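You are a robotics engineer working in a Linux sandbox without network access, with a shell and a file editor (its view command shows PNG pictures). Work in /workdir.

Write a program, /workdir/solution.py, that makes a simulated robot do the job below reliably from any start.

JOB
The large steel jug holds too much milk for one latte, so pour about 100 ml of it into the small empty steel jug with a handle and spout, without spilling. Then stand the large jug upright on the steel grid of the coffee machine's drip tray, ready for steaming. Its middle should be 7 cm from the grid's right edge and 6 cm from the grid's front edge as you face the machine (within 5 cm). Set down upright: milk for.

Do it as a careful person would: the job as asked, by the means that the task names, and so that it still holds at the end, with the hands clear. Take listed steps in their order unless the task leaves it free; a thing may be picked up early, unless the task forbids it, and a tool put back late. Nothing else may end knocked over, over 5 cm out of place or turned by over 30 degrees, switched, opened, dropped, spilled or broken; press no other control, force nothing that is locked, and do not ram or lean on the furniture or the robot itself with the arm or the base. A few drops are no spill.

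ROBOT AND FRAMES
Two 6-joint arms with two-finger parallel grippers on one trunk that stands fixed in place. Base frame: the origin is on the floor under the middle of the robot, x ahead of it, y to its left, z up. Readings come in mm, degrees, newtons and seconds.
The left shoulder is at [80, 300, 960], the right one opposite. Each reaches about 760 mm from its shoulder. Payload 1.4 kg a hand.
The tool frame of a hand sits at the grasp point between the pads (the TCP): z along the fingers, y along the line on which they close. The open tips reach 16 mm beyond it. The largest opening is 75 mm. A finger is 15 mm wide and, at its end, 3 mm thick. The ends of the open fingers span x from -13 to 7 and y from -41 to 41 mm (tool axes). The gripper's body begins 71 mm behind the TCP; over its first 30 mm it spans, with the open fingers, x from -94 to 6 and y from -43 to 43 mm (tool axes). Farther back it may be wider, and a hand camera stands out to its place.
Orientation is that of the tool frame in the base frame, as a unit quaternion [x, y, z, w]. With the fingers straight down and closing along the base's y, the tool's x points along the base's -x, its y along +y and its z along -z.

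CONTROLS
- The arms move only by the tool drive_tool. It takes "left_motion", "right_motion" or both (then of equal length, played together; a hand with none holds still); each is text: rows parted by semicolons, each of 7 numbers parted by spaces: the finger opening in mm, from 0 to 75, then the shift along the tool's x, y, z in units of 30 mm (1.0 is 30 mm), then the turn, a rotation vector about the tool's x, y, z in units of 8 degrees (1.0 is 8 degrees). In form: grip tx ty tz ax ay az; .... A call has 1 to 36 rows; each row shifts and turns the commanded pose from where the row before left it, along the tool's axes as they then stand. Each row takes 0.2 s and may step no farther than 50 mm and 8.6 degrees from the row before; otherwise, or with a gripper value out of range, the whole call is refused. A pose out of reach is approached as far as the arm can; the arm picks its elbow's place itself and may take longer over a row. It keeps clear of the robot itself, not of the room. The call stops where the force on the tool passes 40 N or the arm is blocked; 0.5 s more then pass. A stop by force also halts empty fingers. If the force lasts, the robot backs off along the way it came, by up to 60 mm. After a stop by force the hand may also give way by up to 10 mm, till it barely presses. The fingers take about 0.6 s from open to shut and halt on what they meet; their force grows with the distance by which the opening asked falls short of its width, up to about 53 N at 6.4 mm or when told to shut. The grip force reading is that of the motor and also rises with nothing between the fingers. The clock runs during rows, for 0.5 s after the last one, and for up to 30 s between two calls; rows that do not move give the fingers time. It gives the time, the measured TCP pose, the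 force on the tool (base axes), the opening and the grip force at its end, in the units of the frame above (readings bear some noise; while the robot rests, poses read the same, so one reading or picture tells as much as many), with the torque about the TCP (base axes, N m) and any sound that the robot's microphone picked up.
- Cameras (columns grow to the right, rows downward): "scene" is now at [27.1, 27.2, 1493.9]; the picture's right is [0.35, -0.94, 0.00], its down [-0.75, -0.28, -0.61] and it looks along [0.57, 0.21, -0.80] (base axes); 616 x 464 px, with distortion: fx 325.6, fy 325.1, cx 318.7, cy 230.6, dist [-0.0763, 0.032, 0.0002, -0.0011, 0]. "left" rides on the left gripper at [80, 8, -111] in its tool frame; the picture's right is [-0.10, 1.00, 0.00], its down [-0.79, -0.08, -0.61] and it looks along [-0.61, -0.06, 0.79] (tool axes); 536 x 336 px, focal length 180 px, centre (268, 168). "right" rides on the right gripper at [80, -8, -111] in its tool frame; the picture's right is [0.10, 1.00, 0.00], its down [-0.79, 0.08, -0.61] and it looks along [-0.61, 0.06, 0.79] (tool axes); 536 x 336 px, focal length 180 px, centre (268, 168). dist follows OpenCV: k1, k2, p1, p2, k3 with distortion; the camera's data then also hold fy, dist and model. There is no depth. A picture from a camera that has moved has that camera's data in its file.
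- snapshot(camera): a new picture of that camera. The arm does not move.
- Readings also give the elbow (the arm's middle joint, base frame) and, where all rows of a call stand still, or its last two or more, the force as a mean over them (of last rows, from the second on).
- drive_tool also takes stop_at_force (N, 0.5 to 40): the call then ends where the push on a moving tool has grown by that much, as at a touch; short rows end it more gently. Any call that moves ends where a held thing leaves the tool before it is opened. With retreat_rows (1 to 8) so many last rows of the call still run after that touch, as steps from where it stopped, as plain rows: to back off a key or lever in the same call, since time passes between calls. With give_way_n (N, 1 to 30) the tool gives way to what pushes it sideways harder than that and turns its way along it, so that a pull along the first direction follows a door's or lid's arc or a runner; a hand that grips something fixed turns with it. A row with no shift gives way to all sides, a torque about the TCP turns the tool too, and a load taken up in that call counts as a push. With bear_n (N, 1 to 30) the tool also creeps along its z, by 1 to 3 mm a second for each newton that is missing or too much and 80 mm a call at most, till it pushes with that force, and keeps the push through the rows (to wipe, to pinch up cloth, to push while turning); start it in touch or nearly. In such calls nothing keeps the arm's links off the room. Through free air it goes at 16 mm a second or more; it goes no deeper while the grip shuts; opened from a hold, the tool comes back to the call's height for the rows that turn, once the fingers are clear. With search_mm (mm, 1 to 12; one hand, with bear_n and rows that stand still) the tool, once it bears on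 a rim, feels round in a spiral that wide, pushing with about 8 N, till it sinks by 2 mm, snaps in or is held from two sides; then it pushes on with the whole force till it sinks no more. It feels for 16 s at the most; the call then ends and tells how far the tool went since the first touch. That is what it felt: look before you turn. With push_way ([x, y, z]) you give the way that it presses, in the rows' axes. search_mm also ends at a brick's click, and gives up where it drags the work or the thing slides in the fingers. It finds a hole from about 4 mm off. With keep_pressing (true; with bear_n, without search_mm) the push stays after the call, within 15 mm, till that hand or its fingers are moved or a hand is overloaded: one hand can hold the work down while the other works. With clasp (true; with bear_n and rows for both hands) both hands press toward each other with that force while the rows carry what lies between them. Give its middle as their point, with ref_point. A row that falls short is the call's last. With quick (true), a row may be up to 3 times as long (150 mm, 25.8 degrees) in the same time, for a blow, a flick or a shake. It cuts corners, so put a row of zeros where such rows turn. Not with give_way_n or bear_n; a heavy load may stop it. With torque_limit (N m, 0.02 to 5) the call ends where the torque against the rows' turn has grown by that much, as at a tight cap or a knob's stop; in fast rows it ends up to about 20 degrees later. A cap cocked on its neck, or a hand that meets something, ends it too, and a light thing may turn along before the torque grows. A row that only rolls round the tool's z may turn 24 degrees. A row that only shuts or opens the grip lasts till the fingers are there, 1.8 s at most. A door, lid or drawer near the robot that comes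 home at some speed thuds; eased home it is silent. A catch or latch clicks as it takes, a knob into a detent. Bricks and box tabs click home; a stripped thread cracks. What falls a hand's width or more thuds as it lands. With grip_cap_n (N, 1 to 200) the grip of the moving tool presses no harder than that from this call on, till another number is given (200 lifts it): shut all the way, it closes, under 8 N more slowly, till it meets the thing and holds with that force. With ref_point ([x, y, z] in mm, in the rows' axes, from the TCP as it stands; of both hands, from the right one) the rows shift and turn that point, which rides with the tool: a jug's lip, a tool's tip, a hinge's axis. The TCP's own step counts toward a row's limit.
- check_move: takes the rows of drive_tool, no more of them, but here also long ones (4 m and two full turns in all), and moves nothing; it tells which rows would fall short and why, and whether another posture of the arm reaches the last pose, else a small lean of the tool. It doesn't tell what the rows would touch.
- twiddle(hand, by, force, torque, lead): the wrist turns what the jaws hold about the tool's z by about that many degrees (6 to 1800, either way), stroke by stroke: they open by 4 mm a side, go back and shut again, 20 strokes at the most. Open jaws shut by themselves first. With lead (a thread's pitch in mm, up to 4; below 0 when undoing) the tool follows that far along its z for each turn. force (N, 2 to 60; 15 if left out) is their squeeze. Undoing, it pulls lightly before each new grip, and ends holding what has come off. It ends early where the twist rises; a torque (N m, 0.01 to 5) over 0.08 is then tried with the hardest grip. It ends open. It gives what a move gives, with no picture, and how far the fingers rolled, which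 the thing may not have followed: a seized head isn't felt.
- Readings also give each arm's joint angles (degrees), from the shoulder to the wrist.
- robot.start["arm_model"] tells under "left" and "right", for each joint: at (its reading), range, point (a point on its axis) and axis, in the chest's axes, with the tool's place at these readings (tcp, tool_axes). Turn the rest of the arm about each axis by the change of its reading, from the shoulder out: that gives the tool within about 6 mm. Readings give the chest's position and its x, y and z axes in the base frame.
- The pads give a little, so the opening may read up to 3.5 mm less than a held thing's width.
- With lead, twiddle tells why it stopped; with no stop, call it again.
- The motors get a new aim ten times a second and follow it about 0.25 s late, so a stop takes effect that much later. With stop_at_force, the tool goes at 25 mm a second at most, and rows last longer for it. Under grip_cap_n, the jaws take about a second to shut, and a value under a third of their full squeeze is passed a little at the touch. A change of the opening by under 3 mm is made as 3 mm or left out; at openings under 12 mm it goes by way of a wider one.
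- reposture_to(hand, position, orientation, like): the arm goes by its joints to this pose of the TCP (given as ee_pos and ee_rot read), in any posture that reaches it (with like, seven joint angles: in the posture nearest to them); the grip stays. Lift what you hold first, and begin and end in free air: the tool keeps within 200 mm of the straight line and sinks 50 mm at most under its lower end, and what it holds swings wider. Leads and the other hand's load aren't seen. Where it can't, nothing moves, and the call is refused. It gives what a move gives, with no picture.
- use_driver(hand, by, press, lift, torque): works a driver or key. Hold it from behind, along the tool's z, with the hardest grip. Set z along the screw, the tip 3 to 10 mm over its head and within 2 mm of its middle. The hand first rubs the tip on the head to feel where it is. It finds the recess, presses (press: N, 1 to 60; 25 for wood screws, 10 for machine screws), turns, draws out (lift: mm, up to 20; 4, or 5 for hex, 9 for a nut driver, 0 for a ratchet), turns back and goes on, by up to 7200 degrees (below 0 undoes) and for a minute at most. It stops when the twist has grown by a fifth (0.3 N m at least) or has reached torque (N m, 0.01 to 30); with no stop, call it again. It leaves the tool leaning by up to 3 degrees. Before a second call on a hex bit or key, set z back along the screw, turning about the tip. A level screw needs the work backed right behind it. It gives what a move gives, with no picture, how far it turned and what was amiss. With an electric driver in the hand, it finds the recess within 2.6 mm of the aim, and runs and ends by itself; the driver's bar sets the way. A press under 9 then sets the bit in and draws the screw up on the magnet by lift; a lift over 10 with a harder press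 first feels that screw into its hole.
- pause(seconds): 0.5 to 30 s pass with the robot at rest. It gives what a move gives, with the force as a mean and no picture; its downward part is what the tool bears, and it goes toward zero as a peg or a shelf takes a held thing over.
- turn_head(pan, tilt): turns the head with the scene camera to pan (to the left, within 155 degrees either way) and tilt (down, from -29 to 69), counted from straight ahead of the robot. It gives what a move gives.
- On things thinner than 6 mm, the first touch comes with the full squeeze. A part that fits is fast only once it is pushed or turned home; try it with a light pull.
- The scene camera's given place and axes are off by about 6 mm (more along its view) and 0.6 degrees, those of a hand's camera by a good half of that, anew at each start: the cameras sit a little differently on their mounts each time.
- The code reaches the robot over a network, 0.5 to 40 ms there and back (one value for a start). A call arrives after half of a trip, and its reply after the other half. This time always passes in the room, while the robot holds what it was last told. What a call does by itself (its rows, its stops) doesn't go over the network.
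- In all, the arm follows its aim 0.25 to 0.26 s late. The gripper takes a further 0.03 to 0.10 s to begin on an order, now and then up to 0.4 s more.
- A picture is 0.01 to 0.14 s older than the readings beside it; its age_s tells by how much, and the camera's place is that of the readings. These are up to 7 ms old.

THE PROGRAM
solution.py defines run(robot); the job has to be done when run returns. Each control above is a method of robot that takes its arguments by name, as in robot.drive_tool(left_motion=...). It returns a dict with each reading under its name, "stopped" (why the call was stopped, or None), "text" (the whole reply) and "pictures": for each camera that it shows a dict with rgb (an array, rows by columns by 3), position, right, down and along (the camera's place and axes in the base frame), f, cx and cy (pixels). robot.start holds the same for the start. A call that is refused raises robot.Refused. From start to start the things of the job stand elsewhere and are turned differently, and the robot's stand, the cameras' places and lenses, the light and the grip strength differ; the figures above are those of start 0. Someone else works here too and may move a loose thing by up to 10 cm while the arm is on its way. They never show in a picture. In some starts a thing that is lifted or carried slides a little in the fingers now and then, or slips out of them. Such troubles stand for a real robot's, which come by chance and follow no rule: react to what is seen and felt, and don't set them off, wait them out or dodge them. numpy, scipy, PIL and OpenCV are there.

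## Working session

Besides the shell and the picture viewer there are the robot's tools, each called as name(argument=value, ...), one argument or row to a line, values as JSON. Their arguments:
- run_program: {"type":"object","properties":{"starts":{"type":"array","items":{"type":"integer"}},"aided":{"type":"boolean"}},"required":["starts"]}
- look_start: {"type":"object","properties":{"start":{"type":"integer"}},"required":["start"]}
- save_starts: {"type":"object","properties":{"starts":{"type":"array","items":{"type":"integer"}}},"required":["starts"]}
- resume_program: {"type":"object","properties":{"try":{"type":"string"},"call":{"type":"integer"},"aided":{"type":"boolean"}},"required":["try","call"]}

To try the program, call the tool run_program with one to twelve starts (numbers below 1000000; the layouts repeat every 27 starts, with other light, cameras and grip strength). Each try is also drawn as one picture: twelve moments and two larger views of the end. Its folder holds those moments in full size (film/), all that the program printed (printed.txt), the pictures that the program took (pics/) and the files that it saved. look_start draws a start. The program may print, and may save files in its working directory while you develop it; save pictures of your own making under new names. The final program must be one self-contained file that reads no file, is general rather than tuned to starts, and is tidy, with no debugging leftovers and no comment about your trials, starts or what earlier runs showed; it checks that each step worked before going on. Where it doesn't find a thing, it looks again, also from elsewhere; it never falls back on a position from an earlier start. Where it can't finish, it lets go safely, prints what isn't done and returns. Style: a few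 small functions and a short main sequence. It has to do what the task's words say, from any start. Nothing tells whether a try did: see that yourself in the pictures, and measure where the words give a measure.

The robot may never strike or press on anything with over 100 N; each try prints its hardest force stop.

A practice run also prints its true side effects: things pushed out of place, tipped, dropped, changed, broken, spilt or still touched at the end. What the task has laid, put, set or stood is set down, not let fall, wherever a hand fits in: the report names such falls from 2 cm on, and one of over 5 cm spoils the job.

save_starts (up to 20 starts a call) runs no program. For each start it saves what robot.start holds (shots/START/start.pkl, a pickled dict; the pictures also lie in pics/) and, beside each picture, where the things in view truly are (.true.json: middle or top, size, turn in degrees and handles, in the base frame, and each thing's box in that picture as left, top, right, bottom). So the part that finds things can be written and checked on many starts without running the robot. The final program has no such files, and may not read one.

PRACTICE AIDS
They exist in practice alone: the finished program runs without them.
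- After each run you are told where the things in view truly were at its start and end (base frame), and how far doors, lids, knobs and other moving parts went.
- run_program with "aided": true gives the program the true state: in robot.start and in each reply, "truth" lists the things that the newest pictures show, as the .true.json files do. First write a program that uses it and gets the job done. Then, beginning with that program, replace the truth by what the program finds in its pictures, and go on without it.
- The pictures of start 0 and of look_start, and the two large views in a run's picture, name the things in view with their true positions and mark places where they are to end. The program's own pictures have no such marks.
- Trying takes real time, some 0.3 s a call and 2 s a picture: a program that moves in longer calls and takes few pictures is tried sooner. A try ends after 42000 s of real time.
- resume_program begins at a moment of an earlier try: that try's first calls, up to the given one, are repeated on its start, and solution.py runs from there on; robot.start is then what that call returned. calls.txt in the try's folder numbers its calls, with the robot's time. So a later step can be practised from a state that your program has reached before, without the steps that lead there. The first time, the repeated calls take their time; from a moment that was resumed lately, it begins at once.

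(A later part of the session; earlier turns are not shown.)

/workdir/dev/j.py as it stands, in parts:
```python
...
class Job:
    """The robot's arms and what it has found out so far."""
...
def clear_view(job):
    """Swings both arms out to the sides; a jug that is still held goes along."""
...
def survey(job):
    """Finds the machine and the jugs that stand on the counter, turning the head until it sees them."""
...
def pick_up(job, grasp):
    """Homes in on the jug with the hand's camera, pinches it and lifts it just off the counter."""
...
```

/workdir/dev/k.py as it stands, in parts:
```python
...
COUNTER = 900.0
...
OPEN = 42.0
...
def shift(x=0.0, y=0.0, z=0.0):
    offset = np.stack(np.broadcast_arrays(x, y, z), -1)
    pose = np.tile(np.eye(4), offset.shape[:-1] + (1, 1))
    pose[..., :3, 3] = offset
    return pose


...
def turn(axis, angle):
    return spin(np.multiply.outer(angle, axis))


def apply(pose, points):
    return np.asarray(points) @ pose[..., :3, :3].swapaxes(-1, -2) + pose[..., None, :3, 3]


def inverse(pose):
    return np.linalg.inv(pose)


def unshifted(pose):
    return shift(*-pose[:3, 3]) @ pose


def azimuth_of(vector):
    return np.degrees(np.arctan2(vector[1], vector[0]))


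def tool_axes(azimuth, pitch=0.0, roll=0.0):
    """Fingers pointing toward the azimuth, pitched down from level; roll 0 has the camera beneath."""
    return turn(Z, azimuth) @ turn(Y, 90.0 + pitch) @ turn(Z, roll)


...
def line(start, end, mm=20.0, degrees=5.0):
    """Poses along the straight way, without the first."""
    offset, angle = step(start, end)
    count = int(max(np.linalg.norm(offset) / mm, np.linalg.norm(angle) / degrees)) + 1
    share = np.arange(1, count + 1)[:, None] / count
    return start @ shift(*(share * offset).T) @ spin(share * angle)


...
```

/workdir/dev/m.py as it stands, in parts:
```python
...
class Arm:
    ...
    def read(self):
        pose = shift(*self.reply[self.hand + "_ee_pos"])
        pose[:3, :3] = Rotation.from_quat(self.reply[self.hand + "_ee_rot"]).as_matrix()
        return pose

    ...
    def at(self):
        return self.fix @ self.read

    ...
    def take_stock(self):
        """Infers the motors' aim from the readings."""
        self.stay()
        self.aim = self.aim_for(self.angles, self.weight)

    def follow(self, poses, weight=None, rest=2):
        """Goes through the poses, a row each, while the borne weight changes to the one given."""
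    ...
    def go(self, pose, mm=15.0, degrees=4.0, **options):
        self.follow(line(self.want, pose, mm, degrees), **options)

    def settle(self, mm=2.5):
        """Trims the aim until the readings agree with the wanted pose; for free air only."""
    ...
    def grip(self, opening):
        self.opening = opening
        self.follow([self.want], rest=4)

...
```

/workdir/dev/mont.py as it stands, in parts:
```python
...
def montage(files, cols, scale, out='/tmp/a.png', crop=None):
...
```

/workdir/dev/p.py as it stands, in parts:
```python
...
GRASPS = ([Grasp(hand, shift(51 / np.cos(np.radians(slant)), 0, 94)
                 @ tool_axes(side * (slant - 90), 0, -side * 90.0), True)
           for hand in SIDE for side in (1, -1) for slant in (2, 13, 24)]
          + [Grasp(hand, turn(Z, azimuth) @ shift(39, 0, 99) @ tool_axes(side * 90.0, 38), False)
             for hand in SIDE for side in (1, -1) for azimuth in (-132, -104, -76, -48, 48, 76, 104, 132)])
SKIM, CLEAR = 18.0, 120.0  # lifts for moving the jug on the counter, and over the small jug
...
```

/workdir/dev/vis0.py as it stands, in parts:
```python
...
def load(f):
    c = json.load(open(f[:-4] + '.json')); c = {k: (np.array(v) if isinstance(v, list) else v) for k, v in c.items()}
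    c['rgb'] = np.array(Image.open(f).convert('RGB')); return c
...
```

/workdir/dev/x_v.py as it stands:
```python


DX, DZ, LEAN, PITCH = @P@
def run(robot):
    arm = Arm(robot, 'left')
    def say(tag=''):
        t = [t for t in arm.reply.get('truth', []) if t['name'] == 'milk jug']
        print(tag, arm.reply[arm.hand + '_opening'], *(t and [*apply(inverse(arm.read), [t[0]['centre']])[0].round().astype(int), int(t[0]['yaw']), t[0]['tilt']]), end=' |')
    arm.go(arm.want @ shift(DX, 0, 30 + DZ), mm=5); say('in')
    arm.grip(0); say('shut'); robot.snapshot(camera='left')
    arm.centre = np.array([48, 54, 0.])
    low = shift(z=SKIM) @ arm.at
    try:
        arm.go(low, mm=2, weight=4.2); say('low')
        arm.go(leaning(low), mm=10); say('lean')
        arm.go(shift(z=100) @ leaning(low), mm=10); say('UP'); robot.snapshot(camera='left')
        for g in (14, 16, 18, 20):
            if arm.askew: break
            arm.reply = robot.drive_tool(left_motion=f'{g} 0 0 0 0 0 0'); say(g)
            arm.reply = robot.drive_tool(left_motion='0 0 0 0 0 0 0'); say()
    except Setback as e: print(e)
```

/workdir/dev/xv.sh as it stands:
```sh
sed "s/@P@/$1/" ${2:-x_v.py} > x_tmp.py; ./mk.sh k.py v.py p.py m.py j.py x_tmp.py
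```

resume_program(
  try="064_start106",
  call=33,
  aided=true,
)

```text
start 106: the program ran to its end; ended at 107 s after 15 calls; force stops 0; side effects: milk jug tipped; spilled 115 ml or g; milk jug is still touched; something was spilt; picture: runs/068_start106/film.png
truly, at the start (base frame, mm): milk jug middle [437.0, -71.0, 955.0], turned 161.0 degrees; small milk jug middle [526.0, 366.0, 945.0], turned 22.0 degrees; brewing spot top [792.0, 122.0, 961.0], turned -90.0 degrees; top coffee cabinet drawer middle [555.0, 100.0, 771.0], slid to 0.0 (shut 0.0, open 475.0)
truly, at the end (base frame, mm): milk jug middle [520.0, -94.0, 1046.0], turned 80.0 degrees; small milk jug middle [526.0, 366.0, 945.0], turned 22.0 degrees; brewing spot top [792.0, 122.0, 961.0], turned -90.0 degrees; steam wand middle [757.0, 54.0, 1097.0], turned to -0.0 degrees (shut 0.0, open 45.0); two-cup button middle [749.0, 74.0, 1180.0], slid to -0.0 (shut 0.0, open 2.0); one-cup button middle [749.0, 105.0, 1180.0], slid to -0.0 (shut 0.0, open 2.0); steam dial middle [818.0, 24.0, 1185.0], turned to 0.0 degrees (shut 0.0, open 60.0); program button middle [749.0, 136.0, 1180.0], slid to -0.0 (shut 0.0, open 2.0); dose dial middle [743.0, 181.0, 1176.0], turned to 60.0 degrees (shut 0.0, open 60.0); blue latte cup middle [747.0, -350.0, 932.0], turned 0.0 degrees; espresso cup middle [835.0, 75.0, 1263.0], turned -150.0 degrees; grind button middle [746.0, 224.0, 1168.0], slid to -0.0 (shut 0.0, open 2.0); top coffee cabinet drawer middle [555.0, 100.0, 771.0], slid to 0.0 (shut 0.0, open 475.0); power button middle [752.0, 224.0, 1192.0], slid to -0.0 (shut 0.0, open 2.0); drip tray middle [774.0, 181.0, 935.0], turned -90.0 degrees; drip grid middle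 [790.0, 181.0, 959.0], turned -90.0 degrees
truly, parts that move: top coffee cabinet drawer slides from 0 (shut) to 475 (open) mm: 0 at the start, 0 to 0 on the way, 0 at the end; steam wand turns from 0 (shut) to 45 (open) degrees: -0 at the start, -0 to -0 on the way, -0 at the end; two-cup button slides from 0 (shut) to 2 (open) mm: -0 at the start, -0 to -0 on the way, -0 at the end; one-cup button slides from 0 (shut) to 2 (open) mm: -0 at the start, -0 to -0 on the way, -0 at the end; program button slides from 0 (shut) to 2 (open) mm: -0 at the start, -0 to -0 on the way, -0 at the end; steam dial turns from 0 (shut) to 60 (open) degrees: 0 at the start, 0 to 0 on the way, 0 at the end; dose dial turns from 0 (shut) to 60 (open) degrees: 60 at the start, 60 to 60 on the way, 60 at the end; second coffee cabinet drawer slides from 0 (shut) to 475 (open) mm: 0 at the start, 0 to 0 on the way, 0 at the end
in 42.0 42 23 -21 63 0 |shut 2.7 42 31 -22 63 0 |low 2.7 41 34 -22 63 2 |lean 2.7 43 34 -22 61 25 |UP 2.7 45 36 -22 61 25 |14 14.1 40 45 -21 63 19 | 2.7 44 36 -22 61 26 |16 16.2 38 47 -22 62 16 | 2.7 45 37 -24 59 25 |18 18.0 -29 64 -13 80 65 | 2.7 -30 56 -14 79 64 |20 20.1 -30 64 -13 80 64 | 2.7 -30 56 -14 80 64 |
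```

```bash
cd /workdir/dev; python - <<'E'
s=open('x_v.py').read()
s=s.replace("DX, DZ, LEAN, PITCH","DS, DZ, LEAN, GS")
s=s.replace("    arm.go(arm.want @ shift(DX, 0, 30 + DZ), mm=5)","""    axis = arm.want @ shift(51, 0, 28); about = lambda a: axis @ turn(Y, -a) @ inverse(axis)
    w = arm.want; arm.go(w @ shift(z=-10), rest=0); arm.follow([about(a) @ w @ shift(z=-10) for a in np.linspace(0, DS, 10)]); arm.settle()
    arm.go(arm.want @ shift(0, 0, 40 + 51 * np.tan(np.radians(DS)) + DZ), mm=5); print('az', azimuth_of(arm.read[:, 2]).round())""")
s=s.replace("(14, 16, 18, 20)","GS")
s=s.replace("    except Setback as e: print(e)","    except Setback as e: print(e)\n    robot.turn_head(pan=-60, tilt=69)")
open('x_v.py','w').write(s)
E
bash xv.sh "18, 10, 24, (14,16,18,22,30)"
```

```text
(no output)
```

resume_program(
  try="064_start106",
  call=33,
  aided=true,
)

```text
start 106: the program ran to its end; ended at 115 s after 23 calls; force stops 0; side effects: milk jug tipped; spilled 106 ml or g; milk jug is still touched; something was spilt; picture: runs/069_start106/film.png
truly, at the start (base frame, mm): milk jug middle [437.0, -71.0, 955.0], turned 161.0 degrees; small milk jug middle [526.0, 366.0, 945.0], turned 22.0 degrees; brewing spot top [792.0, 122.0, 961.0], turned -90.0 degrees; top coffee cabinet drawer middle [555.0, 100.0, 771.0], slid to 0.0 (shut 0.0, open 475.0)
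truly, at the end (base frame, mm): milk jug middle [523.0, -84.0, 1056.0], turned 98.0 degrees; two-cup button middle [749.0, 74.0, 1180.0], slid to -0.0 (shut 0.0, open 2.0); one-cup button middle [749.0, 105.0, 1180.0], slid to -0.0 (shut 0.0, open 2.0); program button middle [749.0, 136.0, 1180.0], slid to -0.0 (shut 0.0, open 2.0); steam dial middle [818.0, 24.0, 1185.0], turned to 0.0 degrees (shut 0.0, open 60.0); dose dial middle [743.0, 181.0, 1176.0], turned to 60.0 degrees (shut 0.0, open 60.0); grind button middle [746.0, 224.0, 1168.0], slid to -0.0 (shut 0.0, open 2.0); espresso cup middle [835.0, 75.0, 1263.0], turned -150.0 degrees; power button middle [752.0, 224.0, 1192.0], slid to -0.0 (shut 0.0, open 2.0); blue latte cup middle [747.0, -350.0, 932.0], turned 0.0 degrees; drip tray middle [774.0, 181.0, 935.0], turned -90.0 degrees; top coffee cabinet drawer middle [555.0, 100.0, 771.0], slid to 0.0 (shut 0.0, open 475.0); drip grid middle [790.0, 181.0, 959.0], turned -90.0 degrees
truly, parts that move: top coffee cabinet drawer slides from 0 (shut) to 475 (open) mm: 0 at the start, 0 to 0 on the way, 0 at the end; steam wand turns from 0 (shut) to 45 (open) degrees: -0 at the start, -0 to -0 on the way, -0 at the end; two-cup button slides from 0 (shut) to 2 (open) mm: -0 at the start, -0 to -0 on the way, -0 at the end; one-cup button slides from 0 (shut) to 2 (open) mm: -0 at the start, -0 to -0 on the way, -0 at the end; program button slides from 0 (shut) to 2 (open) mm: -0 at the start, -0 to -0 on the way, -0 at the end; steam dial turns from 0 (shut) to 60 (open) degrees: 0 at the start, 0 to 0 on the way, 0 at the end; dose dial turns from 0 (shut) to 60 (open) degrees: 60 at the start, 60 to 60 on the way, 60 at the end; second coffee cabinet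 drawer slides from 0 (shut) to 475 (open) mm: 0 at the start, 0 to 0 on the way, 0 at the end
az 1.0
in 42.0 40 28 -30 70 0 |shut 2.7 39 32 -32 70 0 |low 2.7 40 35 -31 70 2 |lean 2.7 40 33 -30 68 27 |UP 2.7 42 35 -31 67 27 |14 14.1 39 44 -29 70 21 | 2.7 42 35 -31 68 27 |16 16.2 -34 60 -3 111 64 | 2.7 -33 55 -11 97 63 |18 18.0 -33 63 -10 97 62 | 2.7 -35 55 -10 98 62 |22 21.9 -34 64 -10 98 62 | 2.7 -33 55 -11 98 61 |30 30.0 -32 68 -10 98 61 | 2.7 -33 55 -11 98 61 |
```

```bash
cd /workdir/dev; cat > x_s.py <<'E'


import pickle
CASES = @P@
def true_jug(r):
    t = [t for t in r.get('truth', []) if t['name'] == 'milk jug'][0]
    return shift(*t['centre'][:2], COUNTER) @ turn(Z, t['yaw']) @ shift(-10.5), t
def run(robot):
    job = Job(robot); survey(job); arm = job.arms['left']; out = []
    for _ in range(3):
        try:
            seen = []; _s = sight_jug
            def sj(*a):
                seen.append(_s(*a)); seen.append(true_jug(arm.reply)[0]); return seen[-2]
            globals()['sight_jug'] = sj
            pick_up(job, GRASPS[0]); break
        except Setback as e: print(e); survey(job)
        finally: globals()['sight_jug'] = _s
    off = seen[-2][:3, 3] - seen[-1][:3, 3]
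    lean0 = unshifted(seen[-2]) @ inverse(unshifted(seen[-1]))
    def J(): t = true_jug(arm.reply)[0]; return shift(*off + t[:3, 3]) @ lean0 @ unshifted(t)
    home = seen[-2]; arm.way_out = []
    def G(s, dz=0, px=51): return shift(px / np.cos(np.radians(s)), 0, 94) @ tool_axes(s - 90, 0, -90.0) @ shift(z=dz)
    def state():
        t = true_jug(arm.reply)[1]
        return [arm.reply['left_opening'], *apply(inverse(arm.at), [t['centre'] + off])[0].round(1), (azimuth_of(arm.at[:, 2]) - azimuth_of(J()[:, 0]) + 270) % 360 - 180, t['tilt']]
    def down(level):
        arm.go(level, mm=6, degrees=5, rest=0)
        j = J(); back = shift(*home[:3, 3]) @ turn(Z, azimuth_of(home[:, 0]) - azimuth_of(j[:, 0])) @ shift(*-j[:3, 3]) @ level
        arm.follow(np.vstack([line(level, back, 8, 4), line(back, shift(z=-SKIM - 3) @ back, mm=2.5)]), weight=0.0, rest=0)
        arm.opening = OPEN; arm.follow([arm.want] * 2 + list(line(arm.want, arm.want @ shift(z=-22), mm=11)), rest=0)
    down(arm.want)
    order = np.random.default_rng(int(abs(home[1, 3]) * 10)).permutation(len(CASES))
    try:
      for i in order:
        s, dz, lean, pitch, g = CASES[i]
        tool = J() @ G(s, dz)
        arm.go(tool @ shift(z=-20 - dz), rest=0); arm.settle()
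        arm.go(tool, mm=5, rest=0); arm.opening = 0; arm.follow([arm.want], rest=2)
        low = shift(z=SKIM) @ arm.at; az = azimuth_of(low[:, 2]); rec = [state()]
        test = shift(z=14) @ shift(*low[:3, 3]) @ tool_axes(az, -pitch, -90 - lean)
        arm.go(low, mm=4, weight=4.2, rest=0)
        arm.go(test, degrees=4, rest=0); rec.append(state())
        for o in (g, 0):
            arm.reply = robot.drive_tool(left_motion=f'{o} 0 0 0 0 0 0'); rec.append(state())
        out.append((CASES[i], np.array(rec)))
        if rec[-1][0] > 8 or abs(rec[-1][1] - rec[1][1]) > 15:
            arm.go(shift(z=-5) @ arm.want, weight=0.0); arm.grip(OPEN); arm.go(tool, mm=2.5, degrees=2); arm.go(tool @ shift(z=-35))
            if true_jug(arm.reply)[1]['tilt'] > 5: print('fell'); break
        else: down(low)
    except Exception as e: print(repr(e))
    pickle.dump(out, open('series.pkl', 'wb')); print(len(out))
    robot.turn_head(pan=-100, tilt=69)
E
cat > ser.py <<'E'
import sys,pickle,numpy as np
R={}
for d in sys.argv[1:]:
    for c,r in pickle.load(open(d+'/series.pkl','rb')):
        ang=lambda k: np.degrees(np.arctan2(r[k,2]-r[k,0]/2,r[k,1]-7))
        R.setdefault(c,[]).append('s%2.0f x%2.0f z%3.0f sw%3.0f %s'%(r[1,4],r[1,1],r[1,3]+r[1,1]*np.tan(np.radians(r[1,4])),ang(2)-ang(1),'JAM' if r[3,0]>8 or abs(r[3,1]-r[1,1])>15 else '%+3.0f'%(r[3,4]-r[1,4])))
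for c in sorted(R): print('%2d %2d %2d %2d %2d:'%c,' | '.join(R[c]))
E
bash xv.sh "list(product((2,13,24),(0,9),(0,12,24),(0,12),(15,)))" x_s.py
```

```text
(no output)
```

run_program(
  starts=[22,6],
  aided=true,
)

```text
start 22: the program ran to its end; ended at 74 s after 41 calls; force stops 0; side effects: milk jug tipped; spilled 251 ml or g; milk jug is still touched; something was spilt; picture: runs/070_start22/film.png
truly, at the start (base frame, mm): milk jug middle [571.0, 6.0, 955.0], turned 68.0 degrees; small milk jug middle [483.0, 317.0, 945.0], turned 11.0 degrees; brewing spot top [792.0, 122.0, 961.0], turned -90.0 degrees; top coffee cabinet drawer middle [555.0, 100.0, 771.0], slid to 0.0 (shut 0.0, open 475.0)
truly, at the end (base frame, mm): milk jug middle [561.0, 33.0, 954.0], turned 167.0 degrees; steam wand middle [757.0, 54.0, 1097.0], turned to -0.0 degrees (shut 0.0, open 45.0); top coffee cabinet drawer middle [555.0, 100.0, 771.0], slid to 0.0 (shut 0.0, open 475.0); drip tray middle [774.0, 181.0, 935.0], turned -90.0 degrees; two-cup button middle [749.0, 74.0, 1180.0], slid to -0.0 (shut 0.0, open 2.0); one-cup button middle [749.0, 105.0, 1180.0], slid to -0.0 (shut 0.0, open 2.0); program button middle [749.0, 136.0, 1180.0], slid to -0.0 (shut 0.0, open 2.0); drip grid middle [790.0, 181.0, 959.0], turned -90.0 degrees; dose dial middle [743.0, 181.0, 1176.0], turned to 60.0 degrees (shut 0.0, open 60.0); steam dial middle [818.0, 24.0, 1185.0], turned to 0.0 degrees (shut 0.0, open 60.0); dosing cup middle [807.0, 251.0, 1001.0], turned -90.0 degrees; woven mat middle [876.0, 178.0, 901.0], turned -90.0 degrees; espresso machine middle [871.0, 181.0, 1080.0], turned -90.0 degrees; espresso cup middle [835.0,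 75.0, 1263.0], turned -150.0 degrees; second coffee cabinet drawer middle [555.0, 100.0, 629.0], slid to 0.0 (shut 0.0, open 475.0); blue latte cup middle [747.0, -350.0, 932.0], turned 0.0 degrees
truly, parts that move: top coffee cabinet drawer slides from 0 (shut) to 475 (open) mm: 0 at the start, 0 to 0 on the way, 0 at the end; steam wand turns from 0 (shut) to 45 (open) degrees: -0 at the start, -0 to -0 on the way, -0 at the end; two-cup button slides from 0 (shut) to 2 (open) mm: -0 at the start, -0 to -0 on the way, -0 at the end; one-cup button slides from 0 (shut) to 2 (open) mm: -0 at the start, -0 to -0 on the way, -0 at the end; program button slides from 0 (shut) to 2 (open) mm: -0 at the start, -0 to -0 on the way, -0 at the end; dose dial turns from 0 (shut) to 60 (open) degrees: 60 at the start, 60 to 60 on the way, 60 at the end; grind button slides from 0 (shut) to 2 (open) mm: -0 at the start, -0 to -0 on the way, -0 at the end; power button slides from 0 (shut) to 2 (open) mm: -0 at the start, -0 to -0 on the way, -0 at the end
fell
2

start 6: the program ran to its end; ended at 52 s after 27 calls; force stops 0; side effects: milk jug is still touched; picture: runs/070_start6/film.png
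truly, at the start (base frame, mm): milk jug middle [564.0, -62.0, 955.0], turned 109.0 degrees; small milk jug middle [598.0, 289.0, 945.0], turned -179.0 degrees; brewing spot top [792.0, 122.0, 961.0], turned -90.0 degrees; top coffee cabinet drawer middle [555.0, 100.0, 771.0], slid to 0.0 (shut 0.0, open 475.0)
truly, at the end (base frame, mm): milk jug middle [553.0, -68.0, 958.0], turned 91.0 degrees; small milk jug middle [598.0, 289.0, 945.0], turned -179.0 degrees; steam wand middle [757.0, 54.0, 1097.0], turned to -0.0 degrees (shut 0.0, open 45.0); top coffee cabinet drawer middle [555.0, 100.0, 771.0], slid to 0.0 (shut 0.0, open 475.0); two-cup button middle [749.0, 74.0, 1180.0], slid to -0.0 (shut 0.0, open 2.0); drip tray middle [774.0, 181.0, 935.0], turned -90.0 degrees; one-cup button middle [749.0, 105.0, 1180.0], slid to -0.0 (shut 0.0, open 2.0); program button middle [749.0, 136.0, 1180.0], slid to -0.0 (shut 0.0, open 2.0); drip grid middle [790.0, 181.0, 959.0], turned -90.0 degrees; steam dial middle [818.0, 24.0, 1185.0], turned to 0.0 degrees (shut 0.0, open 60.0); dose dial middle [743.0, 181.0, 1176.0], turned to 60.0 degrees (shut 0.0, open 60.0); grind button middle [746.0, 224.0, 1168.0], slid to -0.0 (shut 0.0, open 2.0); power button middle [752.0, 224.0, 1192.0], slid to -0.0 (shut 0.0, open 2.0); dosing cup middle [807.0, 251.0, 1001.0], turned -90.0 degrees; blue latte cup middle [747.0, -350.0, 932.0], turned 0.0 degrees; second coffee cabinet drawer middle [555.0, 100.0, 629.0], slid to 0.0 (shut 0.0, open 475.0)
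truly, parts that move: top coffee cabinet drawer slides from 0 (shut) to 475 (open) mm: 0 at the start, 0 to 0 on the way, 0 at the end; steam wand turns from 0 (shut) to 45 (open) degrees: -0 at the start, -0 to -0 on the way, -0 at the end; two-cup button slides from 0 (shut) to 2 (open) mm: -0 at the start, -0 to -0 on the way, -0 at the end; one-cup button slides from 0 (shut) to 2 (open) mm: -0 at the start, -0 to -0 on the way, -0 at the end; program button slides from 0 (shut) to 2 (open) mm: -0 at the start, -0 to -0 on the way, -0 at the end; steam dial turns from 0 (shut) to 60 (open) degrees: 0 at the start, 0 to 0 on the way, 0 at the end; dose dial turns from 0 (shut) to 60 (open) degrees: 60 at the start, 60 to 60 on the way, 60 at the end; grind button slides from 0 (shut) to 2 (open) mm: -0 at the start, -0 to -0 on the way, -0 at the end
Setback("the left arm can't carry the jug that way")
1
```

```bash
cd /workdir/dev; python ser.py ../runs/070*
```

```text
 2  0  0  0 15: s 6 x41 z  1 sw 20 +13
 2  0 24  0 15: s 2 x41 z -5 sw 30 +20
24  0 24  0 15: s16 x20 z -7 sw 38 JAM
```

```bash
cd /workdir/dev; python - <<'E'
import pickle,numpy as np
np.set_printoptions(suppress=True,precision=0,linewidth=150)
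for d in ('22','6'):
    for c,r in pickle.load(open(f'../runs/070_start{d}/series.pkl','rb')): print(d,c,*r)
from t import *
fs=sorted(glob.glob('../runs/070_start22/film/*.png'))[4:]
montage([cv2.resize(np.array(Image.open(f).convert('RGB'))[130:250,220:360],None,fx=3,fy=3,interpolation=cv2.INTER_CUBIC) for f in fs],4,1); print([f[-10:] for f in fs])
E
```

```text
22 (2, 0, 0, 0, 15) [ 3. 40. 39. -2.  6.  0.] [ 3. 41. 42. -3.  6.  1.] [15. 25. 58. -3.  9. 23.] [  3.  43.  42. -13.  19.   1.]
22 (24, 0, 24, 0, 15) [  3.  40.  39. -22.  24.   0.] [ 13.  20.  58. -14.  16.   5.] [ 16. -18.  67. -17.  15.  45.] [  3. -38.  58.  -3.  -7.  65.]
6 (2, 0, 24, 0, 15) [ 3. 41. 41. -6.  2.  1.] [ 3. 41. 44. -6.  2. 21.] [17. 15. 65. -4.  3. 11.] [  3.  47.  45. -17.  22.  22.]
['04_31s.png', '05_38s.png', '06_44s.png', '07_49s.png', '08_55s.png', '09_67s.png', '10_72s.png', '11_74s.png']
```

View /tmp/a.png

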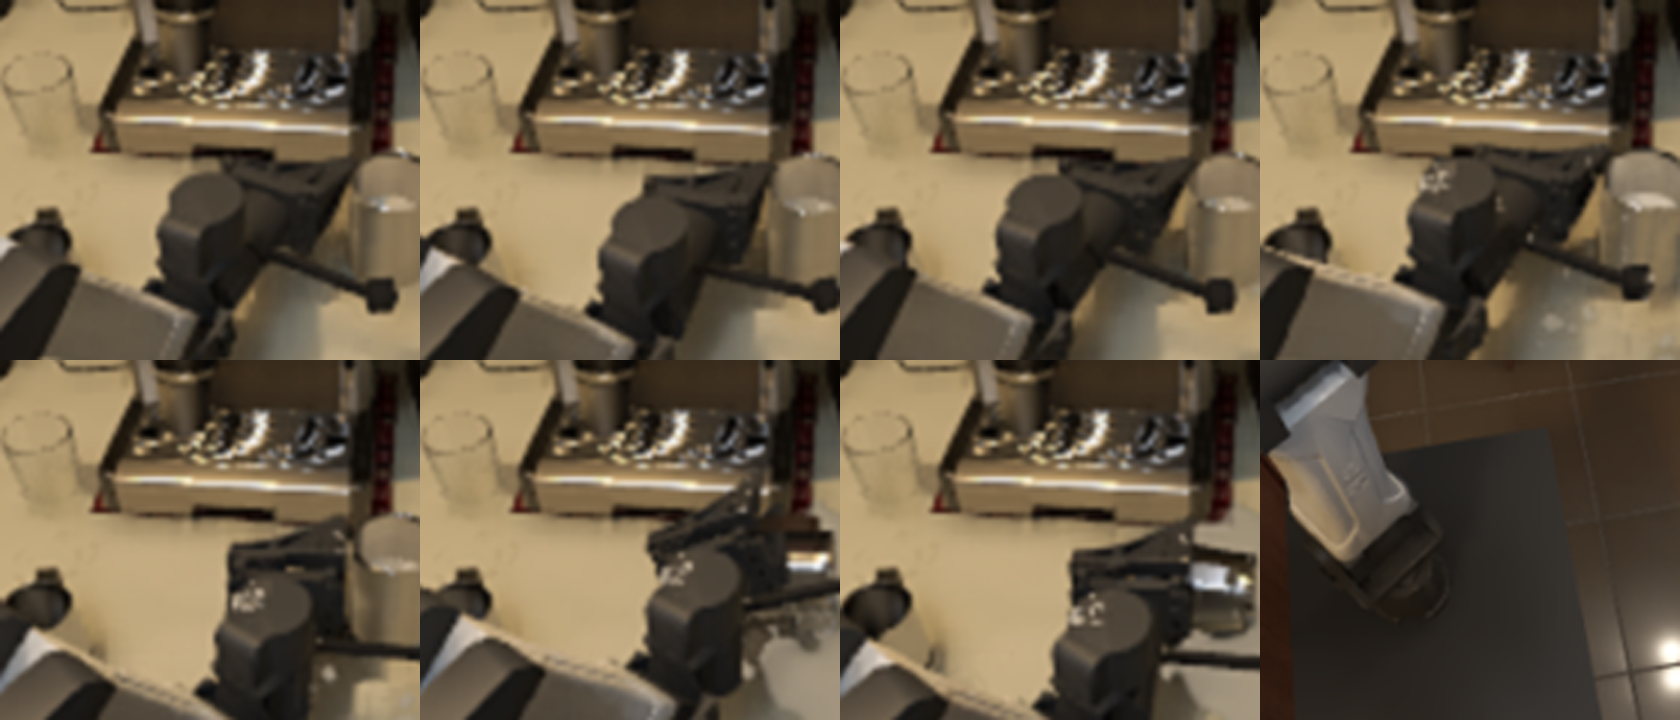

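```bash
cd /workdir/dev; python - <<'E'
s=open('x_s.py').read()
s=s.replace("home = seen[-2];","home = seen[-2] @ turn(Z, -18);")
s=s.replace("""            arm.reply = robot.drive_tool(left_motion=f'{o} 0 0 0 0 0 0'); rec.append(state())
""","""            if o and rec[-1][0] > 4 or not o and rec[-1][1] < 20: rec.append(rec[-1]); continue
            arm.reply = robot.drive_tool(left_motion=f'{o} 0 0 0 0 0 0'); rec.append(state())
""")
s=s.replace("test = shift(z=14)","test = shift(z=4 if lean > 15 else 10)")
s=s.replace("arm.go(shift(z=-5) @ arm.want, weight=0.0); arm.grip(OPEN); arm.go(tool, mm=2.5, degrees=2); arm.go(tool @ shift(z=-35))",
 "arm.weight = 0.0; arm.opening = 16; arm.go(shift(z=8) @ tool, mm=3, degrees=3, rest=0); arm.grip(OPEN); arm.go(tool @ shift(z=-30 - dz))")
s=s.replace("arm.want @ shift(z=-22), mm=11","arm.want @ shift(z=-28), mm=11")
s=s.replace("    robot.turn_head(pan=-100, tilt=69)","    arm.weight = 0; arm.opening = OPEN; arm.go(arm.want @ shift(z=-40)); arm.go(shift(z=150) @ arm.want); job.hold = None; clear_view(job); robot.turn_head(pan=-100, tilt=69)")
open('x_s.py','w').write(s)
E
sed -i "s/'JAM' if/'BIG' if/" ser.py
bash xv.sh "list(product((2,13,24),(8,16),(0,12,24),(0,),(15,)))" x_s.py
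```

```text
(no output)
```

run_program(
  starts=[22,49],
  aided=true,
)

```text
start 22: the program ran to its end; ended at 106 s after 59 calls; force stops 0; side effects: none; picture: runs/071_start22/film.png
truly, at the start (base frame, mm): milk jug middle [571.0, 6.0, 955.0], turned 68.0 degrees; small milk jug middle [483.0, 317.0, 945.0], turned 11.0 degrees; brewing spot top [792.0, 122.0, 961.0], turned -90.0 degrees; top coffee cabinet drawer middle [555.0, 100.0, 771.0], slid to 0.0 (shut 0.0, open 475.0)
truly, at the end (base frame, mm): milk jug middle [542.0, 25.0, 955.0], turned 53.0 degrees
truly, parts that move: top coffee cabinet drawer slides from 0 (shut) to 475 (open) mm: 0 at the start, 0 to 0 on the way, 0 at the end; steam wand turns from 0 (shut) to 45 (open) degrees: -0 at the start, -0 to -0 on the way, -0 at the end; two-cup button slides from 0 (shut) to 2 (open) mm: -0 at the start, -0 to -0 on the way, -0 at the end; one-cup button slides from 0 (shut) to 2 (open) mm: -0 at the start, -0 to -0 on the way, -0 at the end; program button slides from 0 (shut) to 2 (open) mm: -0 at the start, -0 to -0 on the way, -0 at the end; dose dial turns from 0 (shut) to 60 (open) degrees: 60 at the start, 60 to 60 on the way, 60 at the end; grind button slides from 0 (shut) to 2 (open) mm: -0 at the start, -0 to -0 on the way, -0 at the end; power button slides from 0 (shut) to 2 (open) mm: -0 at the start, -0 to -0 on the way, -0 at the end
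Setback('something holds the left arm back')
3

start 49: the program ran to its end; ended at 300 s after 185 calls; force stops 0; side effects: milk jug tipped; spilled 223 ml or g; milk jug was dropped, not set down; something was spilt; picture: runs/071_start49/film.png
truly, at the start (base frame, mm): milk jug middle [571.0, 6.0, 955.0], turned 68.0 degrees; small milk jug middle [483.0, 317.0, 945.0], turned 11.0 degrees; brewing spot top [792.0, 122.0, 961.0], turned -90.0 degrees; top coffee cabinet drawer middle [555.0, 100.0, 771.0], slid to 0.0 (shut 0.0, open 475.0)
truly, at the end (base frame, mm): milk jug middle [633.0, 217.0, 938.0], turned -29.0 degrees; brewing spot top [792.0, 122.0, 961.0], turned -90.0 degrees
truly, parts that move: top coffee cabinet drawer slides from 0 (shut) to 475 (open) mm: 0 at the start, 0 to 0 on the way, 0 at the end; steam wand turns from 0 (shut) to 45 (open) degrees: -0 at the start, -0 to -0 on the way, -0 at the end; two-cup button slides from 0 (shut) to 2 (open) mm: -0 at the start, -0 to -0 on the way, -0 at the end; one-cup button slides from 0 (shut) to 2 (open) mm: -0 at the start, -0 to -0 on the way, -0 at the end; program button slides from 0 (shut) to 2 (open) mm: -0 at the start, -0 to -0 on the way, -0 at the end; dose dial turns from 0 (shut) to 60 (open) degrees: 60 at the start, 60 to 60 on the way, 60 at the end; grind button slides from 0 (shut) to 2 (open) mm: -0 at the start, -0 to -0 on the way, -0 at the end; power button slides from 0 (shut) to 2 (open) mm: -0 at the start, -0 to -0 on the way, -0 at the end
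fell
15
```

```bash
cd /workdir/dev; python ser.py ../runs/071*
```

```text
 2  8  0  0 15: s11 x44 z  7 sw 14  -1
 2  8 12  0 15: s11 x44 z  7 sw 22  -1
 2 16  0  0 15: s12 x36 z -4 sw  3  +0 | s11 x43 z -3 sw 14  +3
 2 16 24  0 15: s15 x47 z  5 sw 24  +5
13  8  0  0 15: s23 x44 z  9 sw 21  +5
13  8 12  0 15: s24 x44 z  9 sw 28 +16
13  8 24  0 15: s23 x44 z  9 sw 29 BIG
13 16  0  0 15: s28 x44 z 11 sw 17  +4
13 16 12  0 15: s18 x37 z -5 sw  1  -0 | s27 x45 z  9 sw 30 BIG
13 16 24  0 15: s31 x45 z 14 sw 31 BIG
24  8  0  0 15: s34 x44 z 12 sw 30 BIG
24  8 12  0 15: s26 x38 z -6 sw  5  +1 | s34 x46 z 11 sw 27  +8
24  8 24  0 15: s35 x43 z  9 sw 30 BIG
24 16 12  0 15: s35 x43 z  4 sw 24  -6
24 16 24  0 15: s37 x44 z  8 sw 36 BIG
```

```bash
cd /workdir/dev; python - <<'E'
import pickle,numpy as np
np.set_printoptions(suppress=True,precision=0,linewidth=150)
for d,n in (('22',3),('49',5)):
    for c,r in pickle.load(open(f'../runs/071_start{d}/series.pkl','rb'))[:n]: print(d,c,*r)
s=open('x_s.py').read()
a=s.index("        s, dz, lean, pitch, g"); b=s.index("        low = shift(z=SKIM) @ arm.at;")
s=s[:a]+"""        s, ex, lean, ez, g = CASES[i]; pitch = 0; dz = 12; pre = []
        tool = J() @ G(s) @ shift(ex, 0, ez)
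        arm.go(tool @ shift(-3, 0, -28), rest=0)
        try: arm.settle()
        except Setback as e: print(e); arm.take_stock()
        arm.go(tool @ shift(-3, 0, -6), mm=5, rest=0)
        arm.go(tool @ shift(9, 0, -6), mm=3, rest=0); pre.append(state())
        tool = tool @ shift(6, 0, dz)
        arm.go(tool, mm=4, rest=0); pre.append(state())
        arm.opening = 0; arm.follow([arm.want], rest=2)
"""+s[b:]
s=s.replace("np.array(rec)))","np.array(rec + pre)))")
open('x_s.py','w').write(s)
E
cat > ser.py <<'E'
import sys,pickle,numpy as np
R={}
for d in sys.argv[1:]:
    for c,r in pickle.load(open(d+'/series.pkl','rb')):
        ang=lambda k: np.degrees(np.arctan2(r[k,2]-r[k,0]/2,r[k,1]-7))
        f=lambda k:'%2.0f,%2.0f,%3.0f'%(r[k,4],r[k,1],r[k,3]+r[k,1]*np.tan(np.radians(r[k,4])))
        R.setdefault(c,[]).append(' > '.join(f(k) for k in [*range(4,len(r)),0,1])+' o%.1f sw%3.0f %s'%(r[1,0],ang(2)-ang(1),'BIG' if r[3,0]>8 or abs(r[3,1]-r[1,1])>15 else '%+3.0f'%(r[3,4]-r[1,4])))
for c in sorted(R): print('%2d %2d %2d %2d %2d:'%c,' | '.join(R[c]))
E
bash xv.sh "[(s,ex,l,0,15) for s in (2,13,24) for ex,l in ((-2,0),(2,12),(2,0),(-2,12))]" x_s.py
```

```text
22 (24, 8, 12, 0, 15) [  3.  39.  38. -25.  27.   1.] [  3.  38.  40. -24.  26.  11.] [ 15.  35.  50. -20.  25.   8.] [  3.  39.  39. -24.  28.  11.]
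22 (13, 16, 12, 0, 15) [  3.  36.  38. -18.  18.   0.] [  3.  37.  40. -17.  18.  11.] [ 15.  37.  47. -18.  18.  10.] [  3.  37.  40. -18.  18.  11.]
22 (2, 16, 0, 0, 15) [  3.  35.  38. -11.  12.   0.] [  3.  36.  41. -12.  12.   1.] [ 15.  34.  49. -11.  11.   4.] [  3.  36.  40. -12.  12.   1.]
49 (24, 8, 24, 0, 15) [  3.  44.  41. -21.  33.   0.] [  3.  43.  45. -20.  35.  23.] [ 16.  16.  64. -14.  25.  12.] [ 16.  16.  64. -14.  25.  12.]
49 (2, 16, 0, 0, 15) [  3.  43.  41. -11.  11.   0.] [  3.  43.  44. -12.  11.   0.] [ 15.  32.  58. -10.  10.  18.] [  3.  48.  44. -13.  14.   0.]
49 (13, 8, 12, 0, 15) [  3.  43.  41. -11.  24.   1.] [  3.  44.  45. -11.  24.  11.] [ 16.  20.  65. -10.  24.  24.] [  2.  53.  45. -23.  40.  12.]
49 (24, 16, 12, 0, 15) [  3.  44.  40. -26.  34.   0.] [  3.  43.  45. -25.  35.  11.] [ 15.  22.  65. -14.  23.  20.] [  3.  52.  46. -21.  28.  10.]
49 (24, 16, 24, 0, 15) [  3.  46.  41. -26.  34.   1.] [  3.  44.  45. -25.  37.  23.] [ 17.  12.  68. -22.  26.  20.] [ 17.  12.  68. -22.  26.  20.]
```

run_program(
  starts=[22,49],
  aided=true,
)

```text
start 22: the program ran to its end; ended at 254 s after 163 calls; force stops 0; side effects: spilled 15 ml or g; something was spilt; picture: runs/072_start22/film.png
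truly, at the start (base frame, mm): milk jug middle [571.0, 6.0, 955.0], turned 68.0 degrees; small milk jug middle [483.0, 317.0, 945.0], turned 11.0 degrees; brewing spot top [792.0, 122.0, 961.0], turned -90.0 degrees; top coffee cabinet drawer middle [555.0, 100.0, 771.0], slid to 0.0 (shut 0.0, open 475.0)
truly, at the end (base frame, mm): milk jug middle [663.0, 47.0, 955.0], turned -37.0 degrees
truly, parts that move: top coffee cabinet drawer slides from 0 (shut) to 475 (open) mm: 0 at the start, 0 to 0 on the way, 0 at the end; steam wand turns from 0 (shut) to 45 (open) degrees: -0 at the start, -0 to -0 on the way, -0 at the end; two-cup button slides from 0 (shut) to 2 (open) mm: -0 at the start, -0 to -0 on the way, -0 at the end; one-cup button slides from 0 (shut) to 2 (open) mm: -0 at the start, -0 to -0 on the way, -0 at the end; program button slides from 0 (shut) to 2 (open) mm: -0 at the start, -0 to -0 on the way, -0 at the end; dose dial turns from 0 (shut) to 60 (open) degrees: 60 at the start, 60 to 60 on the way, 60 at the end; grind button slides from 0 (shut) to 2 (open) mm: -0 at the start, -0 to -0 on the way, -0 at the end; power button slides from 0 (shut) to 2 (open) mm: -0 at the start, -0 to -0 on the way, -0 at the end
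fell
11

start 49: the program ran to its end; ended at 237 s after 148 calls; force stops 0; side effects: spilled 14 ml or g; something was spilt; picture: runs/072_start49/film.png
truly, at the start (base frame, mm): milk jug middle [571.0, 6.0, 955.0], turned 68.0 degrees; small milk jug middle [483.0, 317.0, 945.0], turned 11.0 degrees; brewing spot top [792.0, 122.0, 961.0], turned -90.0 degrees; top coffee cabinet drawer middle [555.0, 100.0, 771.0], slid to 0.0 (shut 0.0, open 475.0)
truly, at the end (base frame, mm): milk jug middle [618.0, 66.0, 955.0], turned 83.0 degrees; brewing spot top [792.0, 122.0, 961.0], turned -90.0 degrees
truly, parts that move: top coffee cabinet drawer slides from 0 (shut) to 475 (open) mm: 0 at the start, 0 to 0 on the way, 0 at the end; steam wand turns from 0 (shut) to 45 (open) degrees: -0 at the start, -0 to -0 on the way, -0 at the end; two-cup button slides from 0 (shut) to 2 (open) mm: -0 at the start, -0 to -0 on the way, -0 at the end; one-cup button slides from 0 (shut) to 2 (open) mm: -0 at the start, -0 to -0 on the way, -0 at the end; program button slides from 0 (shut) to 2 (open) mm: -0 at the start, -0 to -0 on the way, -0 at the end; dose dial turns from 0 (shut) to 60 (open) degrees: 60 at the start, 60 to 60 on the way, 60 at the end; grind button slides from 0 (shut) to 2 (open) mm: -0 at the start, -0 to -0 on the way, -0 at the end; power button slides from 0 (shut) to 2 (open) mm: -0 at the start, -0 to -0 on the way, -0 at the end
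fell
10
```

```bash
cd /workdir/dev; python ser.py ../runs/072*
```

```text
 2 -2  0  0 15:  5,36,  8 >  8,37, -2 >  8,36, -3 >  8,36, -3 o2.8 sw 17  +4 |  4,44,  4 >  9,44, -3 > 10,44, -3 >  9,45, -4 o2.7 sw 10  +2
 2 -2 12  0 15:  6,36,  7 > 10,37, -2 > 11,38, -1 > 11,39, -1 o2.8 sw  8  +1 |  5,42,  6 >  8,42, -5 >  8,42, -5 >  8,43, -4 o2.7 sw 23  -0
 2  2  0  0 15:  3,36,  3 > 10,37, -2 > 12,36, -3 > 12,40, -1 o2.8 sw 16  -0 |  6,43,  8 > 10,44, -2 > 10,44, -3 > 10,45, -2 o2.7 sw 14  +1
 2  2 12  0 15:  5,36,  5 > 10,36, -2 > 11,37, -1 > 17,42,  1 o3.0 sw 30 BIG |  7,43,  9 > 11,44, -1 > 11,44, -2 > 11,45, -2 o2.7 sw 22  +5
13 -2  0  0 15: 15,36,  4 > 14,37, -4 > 14,36, -5 > 15,38, -4 o2.8 sw -0  -0 | 14,43,  6 > 16,44, -6 > 16,43, -8 > 17,47, -7 o2.7 sw  1  -0
13 -2 12  0 15: 13,37,  2 > 14,37, -4 > 15,37, -4 > 16,38, -4 o2.8 sw  2  -1 | 16,43,  6 > 17,43, -6 > 17,44, -6 > 19,44, -5 o2.7 sw 27 BIG
13  2  0  0 15: 14,36,  2 > 14,37, -5 > 15,36, -5 > 16,40, -4 o2.8 sw  1  +0
13  2 12  0 15: 14,36,  1 > 14,36, -4 > 14,36, -5 > 14,38, -3 o2.8 sw  0  +0
24 -2  0  0 15: 26,38,  3 > 28,41, -3 > 28,40, -4 > 28,40, -4 o2.8 sw  7  +0 | 26,42,  6 > 29,46, -2 > 29,46, -3 > 29,46, -3 o2.7 sw 17  -1
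24 -2 12  0 15: 25,43,  5 > 28,47, -3 > 28,46, -3 > 29,46, -1 o2.7 sw 30 BIG
24  2  0  0 15: 14,36, -5 > 15,39, -4 > 16,40, -6 > 17,38, -7 o2.8 sw  1  +0 | 31,42, 14 > 35,46,  9 > 34,45,  8 > 34,47,  8 o2.7 sw 12  -4
24  2 12  0 15: 25,37,  2 > 30,40, -3 > 29,40, -3 > 29,41, -3 o2.8 sw 38 BIG | 32,42, 18 > 35,46, 10 > 34,46,  9 > 35,45, 10 o2.7 sw 36 BIG
```

```bash
cd /workdir/dev; ls; cat mk.sh; wc -l k.py v.py p.py m.py j.py; ls ../runs | tail -20
```

```text
ab.py
an1.py
an10.py
an2.py
an3.py
an4.py
an5.py
an6.py
an7.py
an8.py
an9.py
bak015
bak049
base.py
cov.py
cut.py
dbg.py
dr.py
e1.py
e2.py
e3.py
e4.py
e5.py
fit0.pkl
fit0.py
fit1.pkl
fit1.py
fr.py
fr2.py
g2.py
gz.py
hf.py
hid.py
hid2.py
hid3.py
hp.py
ih.py
j.py
k.py
kal.py
kin.py
lg.py
m.py
man.py
man2.py
mc.py
mk.sh
mkx.py
mont.py
mot.py
old13
old8
ov.py
p.py
pl.py
po.py
po2.py
po3.py
pr.py
rel.py
rf.py
seq.py
ser.py
sl.py
sol015.py
sp.py
spy.py
t.py
v.py
vis0.py
x_dr.py
x_dump.py
x_fin.py
x_gr.py
x_ln.py
x_lo.py
x_s.py
x_slip.py
x_tmp.py
x_v.py
x_w.py
xv.sh
#!/bin/bash
cd /workdir/dev; cat "$@" | grep -v -E "^from (k|m|v|p|j|dbg) import" > ../solution.py
  142 k.py
  238 v.py
  196 p.py
  176 m.py
  329 j.py
 1081 total
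061_start20
062_start9
063_start9
064_start102
064_start104
064_start105
064_start106
064_start107
065_start106
065_start107
066_start106
067_start106
068_start106
069_start106
070_start22
070_start6
071_start22
071_start49
072_start22
072_start49
```

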